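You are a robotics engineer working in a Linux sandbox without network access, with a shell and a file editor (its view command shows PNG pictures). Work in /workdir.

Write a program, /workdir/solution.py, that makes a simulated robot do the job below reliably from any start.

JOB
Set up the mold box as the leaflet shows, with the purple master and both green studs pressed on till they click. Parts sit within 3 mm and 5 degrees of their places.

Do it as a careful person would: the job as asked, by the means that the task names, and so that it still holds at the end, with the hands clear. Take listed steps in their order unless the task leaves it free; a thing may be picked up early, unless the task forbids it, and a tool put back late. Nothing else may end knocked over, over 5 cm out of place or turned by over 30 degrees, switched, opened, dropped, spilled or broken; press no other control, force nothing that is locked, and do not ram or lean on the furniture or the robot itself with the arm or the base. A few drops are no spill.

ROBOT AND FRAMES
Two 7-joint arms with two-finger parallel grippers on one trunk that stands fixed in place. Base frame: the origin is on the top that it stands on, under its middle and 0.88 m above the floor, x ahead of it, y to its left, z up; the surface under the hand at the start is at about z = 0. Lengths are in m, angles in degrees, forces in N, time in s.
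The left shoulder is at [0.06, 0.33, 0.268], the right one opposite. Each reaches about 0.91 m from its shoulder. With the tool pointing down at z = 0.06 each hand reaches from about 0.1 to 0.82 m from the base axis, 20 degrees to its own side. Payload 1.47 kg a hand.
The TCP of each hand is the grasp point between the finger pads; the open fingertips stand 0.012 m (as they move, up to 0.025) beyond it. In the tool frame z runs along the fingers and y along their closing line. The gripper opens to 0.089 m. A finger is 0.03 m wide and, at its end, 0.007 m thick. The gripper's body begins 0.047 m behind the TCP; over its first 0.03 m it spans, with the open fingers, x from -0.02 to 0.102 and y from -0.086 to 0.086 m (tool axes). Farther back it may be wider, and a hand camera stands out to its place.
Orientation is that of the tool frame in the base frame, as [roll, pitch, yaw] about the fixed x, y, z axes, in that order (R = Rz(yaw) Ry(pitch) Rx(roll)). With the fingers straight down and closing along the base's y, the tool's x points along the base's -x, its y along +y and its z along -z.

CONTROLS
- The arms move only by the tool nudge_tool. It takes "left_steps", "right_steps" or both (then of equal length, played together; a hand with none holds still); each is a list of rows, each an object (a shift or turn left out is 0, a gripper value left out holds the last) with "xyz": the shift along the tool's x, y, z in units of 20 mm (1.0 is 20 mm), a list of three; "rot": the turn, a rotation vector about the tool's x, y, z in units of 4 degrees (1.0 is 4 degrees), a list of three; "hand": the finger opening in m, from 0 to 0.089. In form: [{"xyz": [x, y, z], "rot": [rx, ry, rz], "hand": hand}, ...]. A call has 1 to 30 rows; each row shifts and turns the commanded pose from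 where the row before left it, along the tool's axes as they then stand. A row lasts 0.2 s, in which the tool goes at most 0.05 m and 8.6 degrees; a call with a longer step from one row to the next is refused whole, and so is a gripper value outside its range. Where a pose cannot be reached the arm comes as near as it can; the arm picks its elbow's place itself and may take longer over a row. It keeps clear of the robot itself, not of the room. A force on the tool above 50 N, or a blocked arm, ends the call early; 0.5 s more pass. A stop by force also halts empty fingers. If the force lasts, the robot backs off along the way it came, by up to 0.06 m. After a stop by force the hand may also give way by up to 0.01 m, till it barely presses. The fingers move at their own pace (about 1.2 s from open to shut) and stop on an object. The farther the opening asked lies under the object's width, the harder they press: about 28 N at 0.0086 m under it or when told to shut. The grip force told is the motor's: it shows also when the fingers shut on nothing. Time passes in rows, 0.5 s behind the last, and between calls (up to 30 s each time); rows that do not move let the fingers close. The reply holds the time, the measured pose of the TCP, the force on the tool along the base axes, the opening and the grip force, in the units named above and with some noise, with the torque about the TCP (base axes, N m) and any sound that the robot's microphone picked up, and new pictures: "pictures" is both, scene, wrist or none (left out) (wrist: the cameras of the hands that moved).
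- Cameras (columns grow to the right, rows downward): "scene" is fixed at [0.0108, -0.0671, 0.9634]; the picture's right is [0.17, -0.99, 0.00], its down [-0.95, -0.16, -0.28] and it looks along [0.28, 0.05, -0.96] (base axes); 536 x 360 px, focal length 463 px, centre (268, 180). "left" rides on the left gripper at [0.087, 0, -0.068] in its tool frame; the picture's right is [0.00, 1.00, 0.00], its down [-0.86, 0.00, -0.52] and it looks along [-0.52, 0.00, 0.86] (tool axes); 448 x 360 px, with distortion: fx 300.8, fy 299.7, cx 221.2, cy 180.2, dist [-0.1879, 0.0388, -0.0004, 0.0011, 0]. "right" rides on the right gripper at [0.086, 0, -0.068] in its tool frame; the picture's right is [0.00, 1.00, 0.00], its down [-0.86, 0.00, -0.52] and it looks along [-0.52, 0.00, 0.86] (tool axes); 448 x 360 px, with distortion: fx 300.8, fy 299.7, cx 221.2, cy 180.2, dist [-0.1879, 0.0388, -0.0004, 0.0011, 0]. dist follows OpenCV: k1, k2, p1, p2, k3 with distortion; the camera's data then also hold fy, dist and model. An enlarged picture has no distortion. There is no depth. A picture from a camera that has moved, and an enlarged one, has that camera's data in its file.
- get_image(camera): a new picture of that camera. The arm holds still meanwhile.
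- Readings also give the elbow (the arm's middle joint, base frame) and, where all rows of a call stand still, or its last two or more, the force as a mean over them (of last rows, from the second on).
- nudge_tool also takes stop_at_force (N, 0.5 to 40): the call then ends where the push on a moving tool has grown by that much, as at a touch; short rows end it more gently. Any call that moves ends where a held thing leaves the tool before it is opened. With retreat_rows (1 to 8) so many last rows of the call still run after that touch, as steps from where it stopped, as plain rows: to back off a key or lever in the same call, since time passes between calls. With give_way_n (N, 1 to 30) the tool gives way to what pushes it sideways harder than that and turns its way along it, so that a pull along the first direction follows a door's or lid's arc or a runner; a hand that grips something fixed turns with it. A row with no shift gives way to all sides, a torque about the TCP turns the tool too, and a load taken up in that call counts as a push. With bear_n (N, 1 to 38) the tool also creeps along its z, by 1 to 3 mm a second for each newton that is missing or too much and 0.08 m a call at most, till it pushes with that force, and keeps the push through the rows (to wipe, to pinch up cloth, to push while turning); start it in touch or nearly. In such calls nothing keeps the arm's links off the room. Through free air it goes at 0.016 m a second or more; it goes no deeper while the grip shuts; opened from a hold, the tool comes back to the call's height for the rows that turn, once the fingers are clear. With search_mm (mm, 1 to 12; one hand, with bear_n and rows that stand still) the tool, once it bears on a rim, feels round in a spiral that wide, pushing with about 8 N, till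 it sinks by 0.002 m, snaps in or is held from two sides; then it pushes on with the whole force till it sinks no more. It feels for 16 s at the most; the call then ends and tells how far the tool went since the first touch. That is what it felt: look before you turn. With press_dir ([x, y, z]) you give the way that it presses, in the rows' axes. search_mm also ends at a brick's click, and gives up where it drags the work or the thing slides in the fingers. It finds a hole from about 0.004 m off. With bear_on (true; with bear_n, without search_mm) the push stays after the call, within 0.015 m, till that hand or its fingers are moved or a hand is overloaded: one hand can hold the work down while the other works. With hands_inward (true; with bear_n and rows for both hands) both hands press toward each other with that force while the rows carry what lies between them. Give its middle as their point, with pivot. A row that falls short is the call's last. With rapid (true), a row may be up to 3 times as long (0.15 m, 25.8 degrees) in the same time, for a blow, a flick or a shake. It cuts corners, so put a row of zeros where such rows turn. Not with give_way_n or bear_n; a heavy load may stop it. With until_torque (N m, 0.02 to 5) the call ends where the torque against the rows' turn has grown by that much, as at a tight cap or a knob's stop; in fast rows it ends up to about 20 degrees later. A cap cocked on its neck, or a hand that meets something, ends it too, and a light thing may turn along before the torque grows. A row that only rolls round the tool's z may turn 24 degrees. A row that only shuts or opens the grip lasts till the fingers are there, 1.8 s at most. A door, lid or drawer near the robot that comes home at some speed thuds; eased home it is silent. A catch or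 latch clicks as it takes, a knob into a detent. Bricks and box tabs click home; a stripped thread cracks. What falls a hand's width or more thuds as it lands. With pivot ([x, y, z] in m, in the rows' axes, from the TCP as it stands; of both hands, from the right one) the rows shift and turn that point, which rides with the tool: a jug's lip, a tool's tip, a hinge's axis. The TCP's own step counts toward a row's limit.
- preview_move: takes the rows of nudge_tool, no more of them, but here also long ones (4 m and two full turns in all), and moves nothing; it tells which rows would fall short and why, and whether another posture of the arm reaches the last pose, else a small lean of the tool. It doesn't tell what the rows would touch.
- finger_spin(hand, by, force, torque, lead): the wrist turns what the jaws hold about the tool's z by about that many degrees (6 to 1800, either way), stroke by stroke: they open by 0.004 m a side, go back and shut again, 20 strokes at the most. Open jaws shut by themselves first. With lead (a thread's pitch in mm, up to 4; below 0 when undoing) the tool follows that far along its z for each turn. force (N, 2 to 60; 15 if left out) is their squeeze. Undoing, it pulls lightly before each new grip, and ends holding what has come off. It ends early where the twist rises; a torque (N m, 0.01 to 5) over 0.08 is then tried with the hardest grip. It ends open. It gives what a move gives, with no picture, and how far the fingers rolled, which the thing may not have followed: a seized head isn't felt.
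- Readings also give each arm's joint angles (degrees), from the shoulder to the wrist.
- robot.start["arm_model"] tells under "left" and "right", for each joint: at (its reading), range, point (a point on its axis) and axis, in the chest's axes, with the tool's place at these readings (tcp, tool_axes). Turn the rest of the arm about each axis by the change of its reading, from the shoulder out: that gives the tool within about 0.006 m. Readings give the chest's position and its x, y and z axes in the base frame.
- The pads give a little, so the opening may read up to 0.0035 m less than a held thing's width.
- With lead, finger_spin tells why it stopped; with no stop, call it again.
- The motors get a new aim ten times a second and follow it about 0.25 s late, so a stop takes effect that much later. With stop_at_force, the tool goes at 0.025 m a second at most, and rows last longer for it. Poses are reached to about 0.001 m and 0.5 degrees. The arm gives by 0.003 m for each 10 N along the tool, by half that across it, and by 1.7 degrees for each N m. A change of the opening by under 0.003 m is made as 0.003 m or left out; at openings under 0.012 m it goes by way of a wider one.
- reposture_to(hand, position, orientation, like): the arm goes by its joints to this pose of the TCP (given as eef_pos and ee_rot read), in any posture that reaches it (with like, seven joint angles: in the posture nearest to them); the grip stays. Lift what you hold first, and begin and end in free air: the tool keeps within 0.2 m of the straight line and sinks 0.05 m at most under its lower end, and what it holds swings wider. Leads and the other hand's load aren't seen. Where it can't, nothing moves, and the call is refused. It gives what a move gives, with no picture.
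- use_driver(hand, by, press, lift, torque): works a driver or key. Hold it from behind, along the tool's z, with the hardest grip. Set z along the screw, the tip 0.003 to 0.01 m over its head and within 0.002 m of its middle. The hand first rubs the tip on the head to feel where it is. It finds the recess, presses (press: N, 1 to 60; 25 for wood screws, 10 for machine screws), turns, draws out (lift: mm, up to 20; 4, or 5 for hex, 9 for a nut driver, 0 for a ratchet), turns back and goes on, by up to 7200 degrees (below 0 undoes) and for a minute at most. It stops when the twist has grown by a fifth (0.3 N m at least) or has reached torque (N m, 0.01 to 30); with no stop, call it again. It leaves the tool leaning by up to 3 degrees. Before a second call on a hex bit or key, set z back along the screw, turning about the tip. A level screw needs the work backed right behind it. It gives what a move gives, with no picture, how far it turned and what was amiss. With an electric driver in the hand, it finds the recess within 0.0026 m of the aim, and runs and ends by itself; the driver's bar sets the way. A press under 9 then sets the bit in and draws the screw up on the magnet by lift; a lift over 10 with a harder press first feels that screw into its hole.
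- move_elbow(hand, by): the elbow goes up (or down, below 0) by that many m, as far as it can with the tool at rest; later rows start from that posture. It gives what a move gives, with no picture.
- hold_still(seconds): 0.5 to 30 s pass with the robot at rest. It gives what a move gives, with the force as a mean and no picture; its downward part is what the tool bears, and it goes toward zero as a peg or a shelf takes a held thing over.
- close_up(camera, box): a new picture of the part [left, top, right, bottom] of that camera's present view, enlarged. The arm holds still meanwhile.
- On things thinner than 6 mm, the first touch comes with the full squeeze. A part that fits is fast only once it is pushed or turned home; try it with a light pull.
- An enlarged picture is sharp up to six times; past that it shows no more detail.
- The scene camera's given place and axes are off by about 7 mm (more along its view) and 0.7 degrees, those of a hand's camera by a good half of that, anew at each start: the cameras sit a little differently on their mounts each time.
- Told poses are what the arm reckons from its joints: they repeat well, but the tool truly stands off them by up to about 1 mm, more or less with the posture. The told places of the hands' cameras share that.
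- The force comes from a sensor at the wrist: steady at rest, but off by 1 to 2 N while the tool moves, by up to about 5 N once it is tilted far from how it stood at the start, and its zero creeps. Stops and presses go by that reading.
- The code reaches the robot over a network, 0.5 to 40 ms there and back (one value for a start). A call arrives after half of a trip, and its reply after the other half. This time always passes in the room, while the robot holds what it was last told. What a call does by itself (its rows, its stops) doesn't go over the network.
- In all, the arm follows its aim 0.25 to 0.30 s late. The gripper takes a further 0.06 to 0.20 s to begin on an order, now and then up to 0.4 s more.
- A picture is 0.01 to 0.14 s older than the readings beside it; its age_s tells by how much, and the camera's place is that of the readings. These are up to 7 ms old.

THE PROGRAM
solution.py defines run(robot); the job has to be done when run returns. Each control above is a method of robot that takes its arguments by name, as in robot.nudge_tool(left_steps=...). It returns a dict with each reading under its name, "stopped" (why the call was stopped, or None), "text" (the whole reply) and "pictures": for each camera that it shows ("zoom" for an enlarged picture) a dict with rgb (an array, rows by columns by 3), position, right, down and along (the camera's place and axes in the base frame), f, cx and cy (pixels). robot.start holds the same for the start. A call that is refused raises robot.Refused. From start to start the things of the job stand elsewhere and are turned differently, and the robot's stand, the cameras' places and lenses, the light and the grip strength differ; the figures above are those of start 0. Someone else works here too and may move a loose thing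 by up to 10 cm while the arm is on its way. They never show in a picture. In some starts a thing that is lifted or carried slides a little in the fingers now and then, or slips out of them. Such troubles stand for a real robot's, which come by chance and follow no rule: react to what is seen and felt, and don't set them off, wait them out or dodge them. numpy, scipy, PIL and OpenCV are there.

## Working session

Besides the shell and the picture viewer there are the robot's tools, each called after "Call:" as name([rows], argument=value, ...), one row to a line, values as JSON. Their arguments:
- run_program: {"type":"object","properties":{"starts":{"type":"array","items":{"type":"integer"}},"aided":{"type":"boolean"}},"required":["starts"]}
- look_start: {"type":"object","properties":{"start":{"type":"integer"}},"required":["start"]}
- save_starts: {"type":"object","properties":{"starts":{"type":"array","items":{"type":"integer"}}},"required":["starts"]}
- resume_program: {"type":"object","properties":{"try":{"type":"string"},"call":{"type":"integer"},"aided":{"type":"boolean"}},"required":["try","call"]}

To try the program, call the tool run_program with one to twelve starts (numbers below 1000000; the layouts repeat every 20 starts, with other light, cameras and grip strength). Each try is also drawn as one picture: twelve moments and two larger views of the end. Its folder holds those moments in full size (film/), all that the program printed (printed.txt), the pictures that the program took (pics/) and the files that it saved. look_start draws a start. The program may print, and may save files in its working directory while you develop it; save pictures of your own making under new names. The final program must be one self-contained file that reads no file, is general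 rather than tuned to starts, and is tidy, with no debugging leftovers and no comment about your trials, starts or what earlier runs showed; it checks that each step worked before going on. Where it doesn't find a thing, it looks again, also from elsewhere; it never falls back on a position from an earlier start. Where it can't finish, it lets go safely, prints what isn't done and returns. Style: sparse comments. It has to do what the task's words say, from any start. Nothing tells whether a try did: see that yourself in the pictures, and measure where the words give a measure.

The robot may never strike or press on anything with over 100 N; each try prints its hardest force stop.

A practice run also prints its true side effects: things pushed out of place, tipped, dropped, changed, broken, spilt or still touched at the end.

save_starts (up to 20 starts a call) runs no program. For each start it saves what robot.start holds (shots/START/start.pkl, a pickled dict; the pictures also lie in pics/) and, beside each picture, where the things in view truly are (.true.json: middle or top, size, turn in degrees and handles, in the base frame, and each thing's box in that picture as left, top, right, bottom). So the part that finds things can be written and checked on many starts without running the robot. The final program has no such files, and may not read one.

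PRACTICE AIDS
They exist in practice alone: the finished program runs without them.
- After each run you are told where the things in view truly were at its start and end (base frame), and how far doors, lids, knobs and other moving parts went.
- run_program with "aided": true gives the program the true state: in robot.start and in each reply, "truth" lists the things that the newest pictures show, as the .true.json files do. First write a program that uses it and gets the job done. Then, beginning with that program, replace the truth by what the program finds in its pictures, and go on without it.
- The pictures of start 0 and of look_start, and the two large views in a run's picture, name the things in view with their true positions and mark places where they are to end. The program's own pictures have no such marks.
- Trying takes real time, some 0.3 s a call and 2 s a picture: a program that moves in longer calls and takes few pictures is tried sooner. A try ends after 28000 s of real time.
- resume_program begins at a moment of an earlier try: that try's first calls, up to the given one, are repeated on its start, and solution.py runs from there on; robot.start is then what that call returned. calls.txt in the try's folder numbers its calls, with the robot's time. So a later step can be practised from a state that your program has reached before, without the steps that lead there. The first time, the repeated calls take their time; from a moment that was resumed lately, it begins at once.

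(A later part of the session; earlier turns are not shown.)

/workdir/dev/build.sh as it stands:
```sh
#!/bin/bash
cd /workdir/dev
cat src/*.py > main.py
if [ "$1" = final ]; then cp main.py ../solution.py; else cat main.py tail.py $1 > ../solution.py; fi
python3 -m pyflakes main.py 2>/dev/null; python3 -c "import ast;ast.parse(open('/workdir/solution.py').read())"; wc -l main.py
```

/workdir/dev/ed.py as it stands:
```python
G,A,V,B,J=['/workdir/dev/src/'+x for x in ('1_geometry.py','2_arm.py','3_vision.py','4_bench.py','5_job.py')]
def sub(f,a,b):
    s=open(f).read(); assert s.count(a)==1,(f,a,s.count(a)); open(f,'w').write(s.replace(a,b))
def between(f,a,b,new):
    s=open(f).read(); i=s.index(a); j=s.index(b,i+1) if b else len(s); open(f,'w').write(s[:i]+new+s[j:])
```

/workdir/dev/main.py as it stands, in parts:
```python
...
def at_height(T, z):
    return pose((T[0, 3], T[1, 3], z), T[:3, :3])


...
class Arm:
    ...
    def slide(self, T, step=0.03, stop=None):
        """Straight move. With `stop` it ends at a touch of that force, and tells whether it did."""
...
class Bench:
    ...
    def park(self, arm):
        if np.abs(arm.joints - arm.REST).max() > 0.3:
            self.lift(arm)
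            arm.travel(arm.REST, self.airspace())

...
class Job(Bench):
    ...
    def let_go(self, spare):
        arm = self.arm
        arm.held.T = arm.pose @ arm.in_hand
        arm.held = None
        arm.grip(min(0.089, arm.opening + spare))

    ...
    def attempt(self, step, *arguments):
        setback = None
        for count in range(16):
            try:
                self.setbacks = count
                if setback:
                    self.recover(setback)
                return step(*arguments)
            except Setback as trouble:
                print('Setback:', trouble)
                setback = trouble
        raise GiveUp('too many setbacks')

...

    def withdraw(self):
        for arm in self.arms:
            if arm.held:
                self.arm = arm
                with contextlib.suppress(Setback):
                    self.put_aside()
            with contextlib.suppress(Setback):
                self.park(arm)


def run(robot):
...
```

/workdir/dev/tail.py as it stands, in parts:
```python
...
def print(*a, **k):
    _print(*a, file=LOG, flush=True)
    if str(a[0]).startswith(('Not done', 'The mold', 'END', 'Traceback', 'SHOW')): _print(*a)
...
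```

```bash
cd /workdir/dev; cat src/3_vision.py; cat tail.py
```

```text
def white_balance(rgb):
    """Channel gains that make the table cloth grey."""
    pixels = cv2.blur(rgb, (3, 3)).reshape(-1, 3) + 1.0
    gains = np.ones(3)
    for limit in (0.3, 0.15, 0.1):
        shown = pixels * gains
        top = shown.max(1)
        pale = (1 - shown.min(1) / top < limit) & (top > np.median(top)) & (pixels.max(1) < 250)
        if pale.sum() > 500:
            white = np.median(pixels[pale] / pixels[pale].mean(1, keepdims=True), 0)
            gains = 1 / white
    return gains


def colour_mask(rgb, kind):
    r, g, b = np.moveaxis(np.log(rgb + 4), -1, 0)
    red, blue = r - g, b - g
    if kind == 'master':
        return (red + 0.55 * blue > 0.22) & (blue > 0.25 * red - 0.14) & (red > 0.12)
    if kind == 'stud':
        # Its dark mirror image in the base is less green.
        return (red + 0.5 * blue < np.interp(rgb[..., 1], (40, 70), (-0.42, -0.27))) & (blue < 0.25 * red) & (red < -0.08)
    if kind == 'blue':
        return (blue - 0.2 * red > 0.28) & (red < 0.02)
    if kind == 'orange':
        sheen = (rgb[..., 0] > 180) & (rgb[..., 0] - rgb[..., 1] > 46) & (blue < 0)
        shade = (rgb[..., 0] > 95) & (red > 0.49) & (red < 0.68) & (blue < -0.25)
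        glare = (rgb[..., 0] > 150) & (red > 0.14) & (blue < -0.03) & (blue > -1.15 * red)
        return sheen | glare | shade | (blue + 0.7 * np.maximum(red - 0.5, 0) < -0.64) & (red > 0.33)
    return (red > 0.1) & (red < 0.5) & (blue < -0.15) & (blue > -0.7)


class Lens:
    def __init__(self, picture):
        f = picture['f']
        self.K = np.array([[f, 0, picture['cx'] - 0.5], [0, picture.get('fy', f), picture['cy'] - 0.5], [0, 0, 1]])
        self.dist = np.array(picture.get('dist', np.zeros(5)), float)

    def pixels(self, local):
        k1, k2, p1, p2, k3 = self.dist
        x, y = np.moveaxis(local[..., :2] / np.maximum(local[..., 2:], 1e-3), -1, 0)
        rr = x * x + y * y
        radial = 1 + rr * (k1 + rr * (k2 + rr * k3))
        bent = np.stack([x * radial + 2 * p1 * x * y + p2 * (rr + 2 * x * x),
                         y * radial + 2 * p2 * x * y + p1 * (rr + 2 * y * y)], -1)
        return bent * self.K[[0, 1], [0, 1]] + self.K[:2, 2]

    def rays(self, pixels):
        enough = (cv2.TERM_CRITERIA_COUNT, 20, 0)
        flat = cv2.undistortPointsIter(np.reshape(pixels, (-1, 1, 2)).astype(float), self.K, self.dist, None, None, enough)
        return np.c_[flat[:, 0], np.ones(len(flat))]


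class View:
    """A hand camera's picture with its place in the room."""

    def __init__(self, picture, arm):
        self.arm, self.lens, self.tool = arm, Lens(picture), arm.pose
        self.rgb = cv2.GaussianBlur((picture['rgb'] * arm.gains).astype(np.float32), (0, 0), 0.7)
        self.rgb *= 200 / np.percentile(self.rgb.max(-1), 90)
        axes = np.transpose([picture['right'], picture['down'], picture['along']])
        self.told = pose(picture['position'], Rotation.from_matrix(axes).as_matrix())
        free = np.zeros(self.rgb.shape[:2], np.uint8)
        free[3:-3, 3:-3] = 1
        spheres = finger_spheres(arm.opening)
        local = carry(np.linalg.inv(self.T) @ self.tool, spheres[:, :3])
        for (u, v), size in zip(self.lens.pixels(local), self.lens.K[0, 0] * (spheres[:, 3] + 0.002) / local[:, 2]):
            cv2.circle(free, (int(np.clip(u, -9e3, 9e3)), int(np.clip(v, -9e3, 9e3))), int(size), 0, -1)
        self.free = free > 0

    @property
    def T(self):
        return self.told @ self.arm.mount

    @property
    def eye(self):
        return self.T[:3, 3]

    def pixels(self, points):
        return self.lens.pixels(carry(np.linalg.inv(self.T), points))

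    def on_plane(self, pixels, z):
        rays = self.lens.rays(pixels) @ self.T[:3, :3].T
        return self.eye + rays * ((z - self.eye[2]) / np.minimum(rays[:, 2], -1e-3))[:, None]

    def lacks(self, part, others):
        """Whether the part's place is in plain sight and shows nothing of its colour."""
        corners = self.pixels(carry(part.T, OUTLINES[part.kind]))
        left, top = np.maximum(corners.min(0) - 4, 0).astype(int)
        right, bottom = np.maximum(corners.max(0) + 5, 0).astype(int)
        window = np.s_[top:bottom, left:right]
        free = self.free[window]
        if not free.size or free.mean() < 0.97 or sight_gap(self.eye, part.p[None], others)[0] < 0.003:
            return False
        return colour_mask(self.rgb[window], part.kind).mean() < 0.03

    def cover(self, parts, scale):
        """The pixels that some parts, enlarged about their middles, take up."""
        cover = np.zeros(self.free.shape, np.uint8)
        for part in parts:
            corners = self.pixels(carry(part.T, scale * OUTLINES[part.kind]))
            if np.abs(corners).max() < 3000:
                cv2.fillConvexPoly(cover, cv2.convexHull(corners.astype(np.int32)), 1)
        return cover

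    def share_on(self, outline, parts, scale):
        """The share of an outline that lies on some parts."""
        u, v = outline.astype(int).T
        return np.mean(cv2.dilate(self.cover(parts, scale), np.ones((11, 11)))[v, u] > 0)

    def without(self, parts):
        """This view with some parts greyed out, so that they cannot merge with another of their colour."""
        view, cover = copy.copy(self), self.cover(parts, 1.45 if parts and parts[0].kind == 'stud' else 1.12)
        view.rgb = np.where(cover[..., None], np.float32(128), self.rgb)
        view.free = self.free & (cv2.dilate(cover, np.ones((7, 7))) == 0)
        return view

    def hole_shade(self, part):
        """How bright the middle of a round part's upper end is, against the ring about it."""
        up = part.T[:3, 2] * np.sign(part.T[2, 2])
        circle = np.array([(math.cos(a), math.sin(a), 0) for a in np.arange(0, 6.2, 0.26)])
        middle, ring = (self.pixels(part.p + HALF[part.kind][2] * up + r * circle).astype(np.float32)[None]
                        for r in (0.0015, HALF[part.kind][0] * 0.3 + 0.0033))
        grey = self.rgb.max(-1)
        return np.median(cv2.remap(grey, middle, None, cv2.INTER_LINEAR)) / np.median(cv2.remap(grey, ring, None, cv2.INTER_LINEAR) + 1)

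    def colour_share(self, kind, points):
        where = self.pixels(points).astype(np.float32)[None]
        return colour_mask(cv2.remap(self.rgb, where, None, cv2.INTER_LINEAR), kind).mean()

    def shows_inverted(self, part):
        """Above 0 where the hole or the slots are seen at the other end than the part's pose has them."""
        if part.kind not in WALLS:
            return (0.72 - self.hole_shade(part)) * np.sign(part.T[2, 2])
        slots = np.array([(x, 0, z) for x in (-0.04, 0.04) for z in np.linspace(0.008, 0.022, 8)])
        upper, lower = (self.colour_share(part.kind, carry(part.T, slots * side)) for side in (1, -1))
        return upper - lower if part.kind == 'blue' else lower - upper

    def from_above(self, centre, half, cell):
        """The picture laid onto the level plane through `centre`; rows run along x."""
        x, y = (centre[i] + np.arange(-half[i], half[i], cell) for i in (0, 1))
        grid = np.stack(np.broadcast_arrays(x[:, None], y[None], centre[2]), -1)
        where = np.clip(self.pixels(grid), -10, 9e3).astype(np.float32)
        seen = cv2.remap(self.free.astype(np.uint8), where, None, cv2.INTER_NEAREST) > 0
        return cv2.remap(self.rgb, where, None, cv2.INTER_LINEAR), seen, grid

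    def blobs(self, kind, z, grain=3):
        """Patches of a part's colour as (place at height z, area in square metres, outline in pixels)."""
        speck = cv2.getStructuringElement(cv2.MORPH_ELLIPSE, (grain, grain))
        mask = cv2.morphologyEx(colour_mask(self.rgb, kind).astype(np.uint8), cv2.MORPH_OPEN, speck)
        found = []
        for contour in cv2.findContours(mask, cv2.RETR_EXTERNAL, cv2.CHAIN_APPROX_NONE)[0]:
            moments = cv2.moments(cv2.convexHull(contour))
            if moments['m00'] > 12:
                place = self.on_plane([moments['m10'] / moments['m00'], moments['m01'] / moments['m00']], z)[0]
                scale = carry(np.linalg.inv(self.T), place)[2] / self.lens.K[0, 0]
                found.append((place, moments['m00'] * scale ** 2, contour[:, 0]))
        return found

    def tangents(self, outline, place, others):
        """Planes (normal, offset, spread) through the camera that touch an outline where nothing hides it."""
        rays = self.lens.rays(outline)
        angles = np.radians(np.arange(3, 360, 7.5))
        ways = np.c_[np.cos(angles), np.sin(angles)]
        reach = ways @ rays[:, :2].T
        touch = reach.argmax(1)
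        normals = np.c_[ways, -reach.max(1)] @ self.T[:3, :3].T
        normals /= np.linalg.norm(normals, axis=1, keepdims=True)
        u, v = np.round(outline[touch]).astype(int).T
        sights = rays[touch] @ self.T[:3, :3].T
        ends = self.eye + sights * (sights @ (place - self.eye) / np.sum(sights ** 2, 1))[:, None]
        usable = self.free[v, u] & (sight_gap(self.eye, ends, others) > 0.0015)
        pixel = np.linalg.norm(ends - self.eye, axis=1) / self.lens.K[0, 0]
        return np.c_[normals, normals @ self.eye + 0.9 * pixel, np.maximum(0.0004, pixel)][usable]


def sight_gap(eye, points, solids):
    """How near the lines of sight to some points pass the solids."""
    back = eye - points
    back /= np.linalg.norm(back, axis=1, keepdims=True)
    samples = points[:, None] + np.arange(0.006, 0.11, 0.003)[:, None] * back[:, None]
    return distance(solids, samples).min(1)


def fit_outline(kind, planes, place, slack):
    """Fits a pose place(x) to tangent planes; `slack` is the spread allowed for each x. Gives the pose and its misfit."""
    slack = np.array(slack)
    start = place(0 * slack)
    if kind in WALLS and len(slack) == 3 and tilt_of(start) < 15:
        # A standing wall's foot is hidden or tinted by what it stands in.
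        corners = carry(start, OUTLINES[kind])
        planes = planes[corners[(planes[:, :3] @ corners.T).argmax(1), 2] > start[2, 3]]
        if len(planes) < 6:
            return start, np.inf

    def misses(x):
        T = place(x * slack)
        return ((planes[:, :3] @ carry(T, OUTLINES[kind]).T).max(1) - planes[:, 3]) / planes[:, 4]

    x = np.zeros(len(slack))
    for loss in ('soft_l1', 'cauchy'):
        x = least_squares(lambda x: np.r_[misses(x), x], x, loss=loss, max_nfev=40).x
    return place(x * slack), float(np.mean(np.log1p(misses(x) ** 2)))


def fit_free(kind, planes, centre, starts):
    """Best free pose of a part, from several starting orientations."""
    slack = (0.03, 0.03, 0.015, 60, 60, 30)[:6 if kind in WALLS else 5]
    fits = [fit_outline(kind, planes, lambda x, R=R: pose(centre + x[:3], R @ turn('xyz'[:len(x) - 3], x[3:])), slack)
            for R in starts]
    return min(fits, key=lambda fit: fit[1] + 80 * min(0.004, abs(footing(Part(kind, fit[0])))))


def long_axis(view, outline, z):
    """The direction and the length of an outline that is laid onto a level plane."""
    ground = view.on_plane(outline, z)[:, :2]
    axis = np.linalg.svd(ground - ground.mean(0), full_matrices=False)[2][0]
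    return azimuth(axis), np.ptp(ground @ axis)


def crossing_point(eyes, places):
    """The point nearest to the lines of sight from some eyes through some places."""
    across = [np.eye(3) - np.outer(ray, ray) / (ray @ ray) for ray in np.subtract(places, eyes)]
    return np.linalg.solve(sum(across), sum(A @ eye for A, eye in zip(across, eyes)))


def fit_board(views, otherwise=None):
    """Pose of the rectangle that covers the most wood."""
    cell, centre, half = 0.001, (0.27, 0.03, BOARD_TOP), (0.3, 0.55)
    layers = [view.from_above(centre, half, cell) for view in views]
    wood = sum(np.where(colour_mask(rgb, 'wood'), 1.0, -0.3) * seen for rgb, seen, _ in layers).astype(np.float32)
    middle, best = (half[1] / cell, half[0] / cell), (0, None)
    for yaw in np.arange(-20, 20.1, 0.5):
        M = cv2.getRotationMatrix2D(middle, -yaw, 1)
        cover = cv2.blur(cv2.warpAffine(wood, M, wood.shape[::-1]), tuple(2 * round(h / cell) + 1 for h in BOARD_HALF[::-1]))
        row, column = np.unravel_index(cover.argmax(), cover.shape)
        if cover[row, column] > best[0]:
            x, y = turn('z', yaw)[:2, :2] @ [row * cell - half[0], column * cell - half[1]] + centre[:2]
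            best = cover[row, column], level(x, y, 0, yaw)
    return best[1] if best[0] > 0.25 else otherwise


def find_dots(view, centre, half):
    """The base's coloured dots near a point, as (0 for blue or 1 for orange, place, pixel)."""
    cell = 0.0005
    rgb, seen, grid = view.from_above(centre, (half, half), cell)
    blueness = (rgb[..., 2] - rgb[..., 0]) / (rgb.max(-1) + 10)
    radius = np.hypot(*np.mgrid[-18:19, -18:19]) * cell
    disc, ring = radius < 0.0038, (radius > 0.0068) & (radius < 0.009)

    def mean(image, kernel):
        return cv2.filter2D(image, -1, (kernel / kernel.sum()).astype(np.float32))

    around = mean(blueness, ring)
    unrest = np.sqrt(np.maximum(mean(blueness ** 2, ring) - around ** 2, 0))
    plain = (np.abs(around) < 0.22) & (cv2.erode(seen.astype(np.uint8), (radius < 0.0065).astype(np.uint8)) > 0)
    dots = []
    for colour, sign in enumerate((1, -1)):
        contrast = sign * (mean(blueness, disc) - around)
        score = np.where(plain, contrast - 1.5 * unrest, 0)
        for row, column in np.argwhere((score > 0.08) & (score == cv2.dilate(score, np.ones((21, 21))))):
            if min(row, column, len(score) - 1 - row, len(score) - 1 - column) < 18:
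                continue
            window = np.s_[row - 18:row + 19, column - 18:column + 19]
            share = sign * (blueness[window] - around[row, column]) / contrast[row, column]
            weight = np.clip(2 * share - 0.5, 0, 1) * (radius < 0.0072)
            r, g, b = rgb[window][disc].mean(0)
            if 0.72 < weight.sum() * cell ** 2 / (np.pi * 0.005 ** 2) < 1.4 and min(r, b) * 0.95 < g < max(r, b):
                place = np.average(grid[window].reshape(-1, 3), 0, weight.ravel())
                dots.append((colour, place, view.pixels(place)))
    return dots


def match_dots(dots, prior):
    """The base pose that explains the most dots, and {dot index: pixel}. One or two only count near the prior."""
    def matches(T, within):
        return {k: pixel for k, spot in enumerate(carry(T, DOTS)) for colour, place, pixel in dots
                if colour == k % 2 and np.linalg.norm(place - spot) < within}

    best = (1.0, prior, None if prior is None else matches(prior, 0.005))
    for (i, a), (j, b) in itertools.permutations(itertools.product(range(4), dots), 2):
        seen, known = b[1] - a[1], DOTS[j] - DOTS[i]
        if i >= j or (i % 2, j % 2) != (a[0], b[0]) or abs(np.linalg.norm(seen) / np.linalg.norm(known) - 1) > 0.12:
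            continue
        R = turn('z', azimuth(seen) - azimuth(known))
        T = pose((a[1] + b[1] - R @ (DOTS[i] + DOTS[j])) / 2, R)
        matched = matches(T, 0.008)
        score = len(matched) - (1.5 if prior is None else min(1.5, np.linalg.norm(T[:2, 3] - prior[:2, 3]) / 0.012))
        if prior is not None and abs(wrap(azimuth(R[:, 0]) - azimuth(prior[:3, 0]))) > 90:
            continue
        if score > best[0]:
            best = score, T, matched
    return best[1:]


def fit_base(sightings, guess, mount=None):
    """Base pose from dots seen in some views; with a mount, the camera's true seat on the hand is fitted too."""
    slack = np.r_[0.05, 0.05, 0.002 if mount is None else 0.0003, 30, 0.003, 0.003, 0.007, [0.008] * 3]

    def unpack(x):
        x = x * slack[:len(x)]
        return guess @ level(*x[:4]), None if mount is None else nudged(x[4:])

    def misses(x):
        base, seat = unpack(x)
        errors = []
        for view, matched in sightings:
            eye = view.T if seat is None else view.told @ seat
            local = carry(np.linalg.inv(eye) @ base, DOTS[list(matched)])
            off = view.lens.pixels(local) - list(matched.values())
            errors.append((off * local[:, 2:] / view.lens.K[0, 0]).ravel())
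        return np.concatenate(errors)

    x = least_squares(lambda x: np.r_[np.arcsinh(misses(x) / 0.0003), x], np.zeros(4 if mount is None else 10)).x
    return *unpack(x), np.sqrt(np.mean(misses(x) ** 2))


# ======== development tail ========
import pickle, time, traceback, sys
_print = print
LOG, MOVES = open('log.txt', 'w'), open('moves.txt', 'w')
def print(*a, **k):
    _print(*a, file=LOG, flush=True)
    if str(a[0]).startswith(('Not done', 'The mold', 'END', 'Traceback', 'SHOW')): _print(*a)
np.set_printoptions(precision=4, suppress=True, linewidth=200)
DEV = dict(views=[], truth={}, calls=0, t0=time.process_time(), job=None, tag='')
TN = {'master': 'paperweight master', 'stud': 'locating stud', 'blue': 'blue wall', 'orange': 'orange wall', 'base': 'grooved base'}
def _near(kind, p):
    c = [t for t in DEV['truth'].get('now', []) if t['name'] == TN[kind]]
    if not c: return 'no truth'
    t = min(c, key=lambda t: np.linalg.norm(np.array(t['centre'])[:2] - p[:2]))
    e = (p - t['centre']) * 1000
    if kind == 'base': e[2] -= 5
    return 'err %s true %s yaw %d tilt %d' % (e.round(1), t['centre'], t['yaw'], t['tilt'])
_call = Link.call
def call(self, name, **kw):
    DEV['calls'] += 1
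    try:
        r = _call(self, name, **kw)
    except Setback as e:
        h = kw.get('hand', 'right')
        print('      #%d REFUSED' % DEV['calls'], str(e)[:200], {k: np.round(v, 3).tolist() if isinstance(v, list) and k != h + '_steps' and 'steps' not in k else v for k, v in kw.items() if 'steps' not in k}, 'from', self.readings[h + '_joint angles'], self.readings[h + '_eef_pos'])
        raise
    if 'truth' in r and r.get('pictures'): DEV['truth']['now'] = r['truth']
    ex = [l[:170] for l in r['text'].split('\n') if l and not l.startswith(('left', 'right', 'chest', 'clock', 'truth', 'picture', 'scene', 'zoom', 'head pan', 'stops so far'))]
    ex = [l for l in ex if 'changed by as much' not in l]
    if ex and name not in ('get_image', 'close_up') and 'every row' not in ex[0]: print('      #%d' % DEV['calls'], name, ex)
    h = kw.get('hand') or ('left' if 'left_steps' in kw else 'right')
    if 'left_eef_pos' in r: _print(DEV['calls'], name, h, r[h + '_eef_pos'], r[h + '_ee_rot'], r[h + '_joint angles'], r[h + '_force'], r[h + '_grip_width'], np.round(kw['like']).tolist() if 'like' in kw else (len(kw.get(h + '_steps', [])), kw.get('stop_at_force')), r['stopped'] and r['stopped'][:60], file=MOVES, flush=True)
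    if r.get('pictures'): DEV['pic'] = list(r['pictures'].values())[0]
    return r
Link.call = call
_vinit = View.__init__
def vinit(self, picture, arm):
    _vinit(self, picture, arm)
    p = dict(picture); p['png'] = cv2.imencode('.png', p.pop('rgb'))[1].tobytes()
    j = DEV['job']
    DEV['views'].append(dict(pic=p, call=DEV['calls'], side=arm.side, tool=arm.pose, opening=arm.opening, mount=arm.mount, gains=arm.gains, truth=DEV['truth'].get('now'),
        held=arm.held.kind if arm.held else None, in_hand=arm.in_hand, tag=[f.name for f in traceback.extract_stack()[-7:-2]], base=j.base, board=j.board, parts=[(q.kind, q.T, q.seat) for q in j.parts]))
View.__init__ = vinit
def _wrap(cls, name, after=None, before=None):
    f = getattr(cls, name)
    def g(self, *a, **k):
        if before: before(self, *a, **k)
        r = f(self, *a, **k)
        if after: after(self, r, *a, **k)
        return r
    g.__name__ = name
    setattr(cls, name, g)
def _pp(part): return '%s %s tilt %.0f az %.0f | %s' % (part.kind, part.p, tilt_of(part.T), azimuth(part.T[:3, 0 if part.kind in WALLS else 2]), _near(part.kind, part.p))
_fo = fit_outline
def fit_outline(*a):
    r = _fo(*a); DEV['misfit'] = r[1]; DEV['n'] = len(a[1]); return r
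_fr = fit_free
def fit_free(*a):
    r = _fr(*a); DEV['misfit'] = r[1]; return r
_fb = fit_base
def fit_base(*a):
    r = _fb(*a); DEV['bfit'] = (r[2], [len(m) for _, m in a[0]]); return r
_wrap(Bench, 'find_parts', lambda s, r: print('survey board', s.board[:2, 3], round(azimuth(s.board[:3, 0]), 1), 'base', None if s.base is None else s.base[:3, 3], [(p.kind, _near(p.kind, p.p)[4:22]) for p in s.parts]))
_wrap(Bench, 'calibrate', lambda s, r, arm: print('calibrated', arm.side, (arm.mount[:3, 3] * 1000).round(1), Rotation.from_matrix(arm.mount[:3, :3]).as_rotvec(degrees=True).round(2), '%.2f' % (DEV['bfit'][0] * 1000), DEV['bfit'][1], _near('base', s.base[:3, 3])))
_wrap(Bench, 'measure_base', lambda s, r: print('  base', r, s.base[:3, 3], round(azimuth(s.base[:3, 0]), 1), '%.2f' % (DEV['bfit'][0] * 1000), DEV['bfit'][1], _near('base', s.base[:3, 3])))
def _held(s, r):
    a = s.arm
    if a.held:
        c = [t for t in DEV['truth'].get('now', []) if t['name'] == TN[a.held.kind]]
        E = a.pose @ a.in_hand
        if c:
            t = min(c, key=lambda t: np.linalg.norm(np.array(t['centre']) - E[:3, 3]))
            print('  HELD', a.held.kind, 'true-exp(tool)', (a.pose[:3, :3].T @ (t['centre'] - E[:3, 3]) * 1000).round(1), 'tilt', t['tilt'], 'exp %.0f' % tilt_of(E), 'w', a.opening, 'gf', a.reading('gripper_force'))
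        else: print('  HELD', a.held.kind, 'not in view', a.opening)
_wrap(Bench, 'measure_base', _held)
_hs = View.hole_shade
def hs(self, part):
    r = _hs(self, part); print('    shade %.2f' % r); return r
View.hole_shade = hs
_wrap(Bench, 'inspect', lambda s, r, p: print('  inspect %.2f' % DEV['misfit'], s.arm.side, _pp(p)))
_wrap(Bench, 'refine', lambda s, r, p, *a: print('  refine %.2f n%d' % (r, DEV['n']), _pp(p)))
_wrap(Job, 'pick', lambda s, r, p, *a, **k: print('  picked #%d' % DEV['calls'], s.arm.side, 'head %.0f' % azimuth(s.arm.pose[:3, 0]), 'w', s.arm.opening, 'in_hand', s.arm.in_hand[:3, 3], 'q', np.degrees(s.arm.joints).round()))
_wrap(Job, 'let_go', None, lambda s, *a, **k: print('  let go #%d' % DEV['calls'], s.arm.pose[:3, 3], 'part', (s.arm.pose @ s.arm.in_hand)[:3, 3], 'head %.0f' % azimuth(s.arm.pose[:3, 0]), 'q', np.degrees(s.arm.joints).round()))
_wrap(Bench, 'sits', lambda s, r, p: print('  seated', r, 'drift %.1f' % (p.drift * 1000), DEV['bfit'][1], _pp(p)))
_wrap(Job, 'attempt', None, lambda s, step, *a: print('STEP #%d' % DEV['calls'], step.__name__, [k for k, _ in s.missing()[:1]], 't=%.0f cpu=%.0f' % (s.link.readings['clock'], time.process_time() - DEV['t0'])))
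def _state(s):
    DEV.setdefault('states', {})[DEV['calls']] = pickle.dumps(dict(board=s.board, base=s.base, cleats=s.cleats, clicks=s.link.clicks, arm=s.arm.side, doubts=s.doubts,
        arms=[(a.mount, a.gains, a.aim) for a in s.arms], parts=[(p.kind, p.T, next((i for i, (_, t) in enumerate(PLAN) if t is p.seat), None), p.drift) for p in s.parts]))
    pickle.dump(DEV['states'], open('states.pkl', 'wb'))
_wrap(Job, 'advance', None, _state)
_wrap(Job, 'hand_over', lambda s, r: print('  handed over #%d' % DEV['calls'], s.arm.side, s.arm.opening))
def restore(robot, name, call):
    first = pickle.load(open('/workdir/runs/%s/start.pkl' % name, 'rb'))
    robot.start = {**first, **robot.start, 'pictures': first['pictures']}
    d = pickle.loads(pickle.load(open('/workdir/runs/%s/states.pkl' % name, 'rb'))[call])
    j = Job(robot); j.board, j.base, j.cleats, j.link.clicks, j.doubts, j.base_seen = d['board'], d['base'], d['cleats'], d['clicks'], d['doubts'], True; j.surveyed = True; j.zones = room_solids(j.board)
    for a, (m, g, aim) in zip(j.arms, d['arms']):
        a.mount, a.gains, a.aim, a.calibrated = m, g, aim, True
        if a.side == d['arm']: j.arm = a
    for k, T, i, drift in d['parts']:
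        p = Part(k, T); p.seat, p.drift = None if i is None else PLAN[i][1], drift; j.parts.append(p)
    DEV['calls'] = call
    return j
def _sl(s, r, T, step=0.03, stop=None):
    if r: print('      #%d touch' % DEV['calls'], stop, 'at', ((s.pose[:3, 3] - T[:3, 3]) * 1000).round(1))
_wrap(Arm, 'slide', _sl)
_jinit = Bench.__init__
def jinit(self, robot):
    DEV['job'] = self; _jinit(self, robot)
Bench.__init__ = jinit
_run = run
def run(robot):
    try:
        if 'arm_model' in robot.start: pickle.dump({k: robot.start[k] for k in robot.start if k != 'truth'}, open('start.pkl', 'wb'))
        _run(robot)
    except Exception:
        print(traceback.format_exc()[-900:].join(['Traceback ', '']))
    print('END calls', DEV['calls'], 'views', len(DEV['views']), 'cpu %.0f' % (time.process_time() - DEV['t0']))
    pickle.dump(DEV['views'], open('views.pkl', 'wb'))
```

```bash
cd /workdir/dev; cat > e.py <<'EOF'
from ed import *
sub(J,"""            except Setback as trouble:
                print('Setback:', trouble)""","""            except (Setback, ValueError) as trouble:
                print('Setback:', trouble)""")
between(J,"    def withdraw(self):","def run(robot):","""    def put_down_here(self):
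        self.arm.slide(at_height(self.arm.aim, 0.01), 0.005, stop=3)
        self.let_go(0.016)

    def withdraw(self):
        for arm, release in itertools.product(self.arms, (self.put_aside, self.put_down_here)):
            if arm.held:
                self.arm = arm
                with contextlib.suppress(Setback):
                    release()
        for arm in self.arms:
            with contextlib.suppress(Setback):
                self.park(arm)


""")
EOF
python3 e.py; ./build.sh; tail -32 main.py; cp -r src src_042
```

```text
1742 main.py
        self.attempt(self.draw_back)
        self.attempt(self.find_board)
        for arm in self.arms:
            self.attempt(self.calibrate, arm)
        self.attempt(self.find_parts)
        if not any(self.attempt(self.advance) for _ in range(24)):
            raise GiveUp('the parts do not stay in their places')

    def put_down_here(self):
        self.arm.slide(at_height(self.arm.aim, 0.01), 0.005, stop=3)
        self.let_go(0.016)

    def withdraw(self):
        for arm, release in itertools.product(self.arms, (self.put_aside, self.put_down_here)):
            if arm.held:
                self.arm = arm
                with contextlib.suppress(Setback):
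                    release()
        for arm in self.arms:
            with contextlib.suppress(Setback):
                self.park(arm)


def run(robot):
    job = Job(robot)
    try:
        job.work()
        print('The mold box is set up.')
    except GiveUp as reason:
        print(f"Not done, as {reason}. Not in place: {', '.join(NAMES[kind] for kind, _ in job.missing())}.")
    finally:
        job.withdraw()
```

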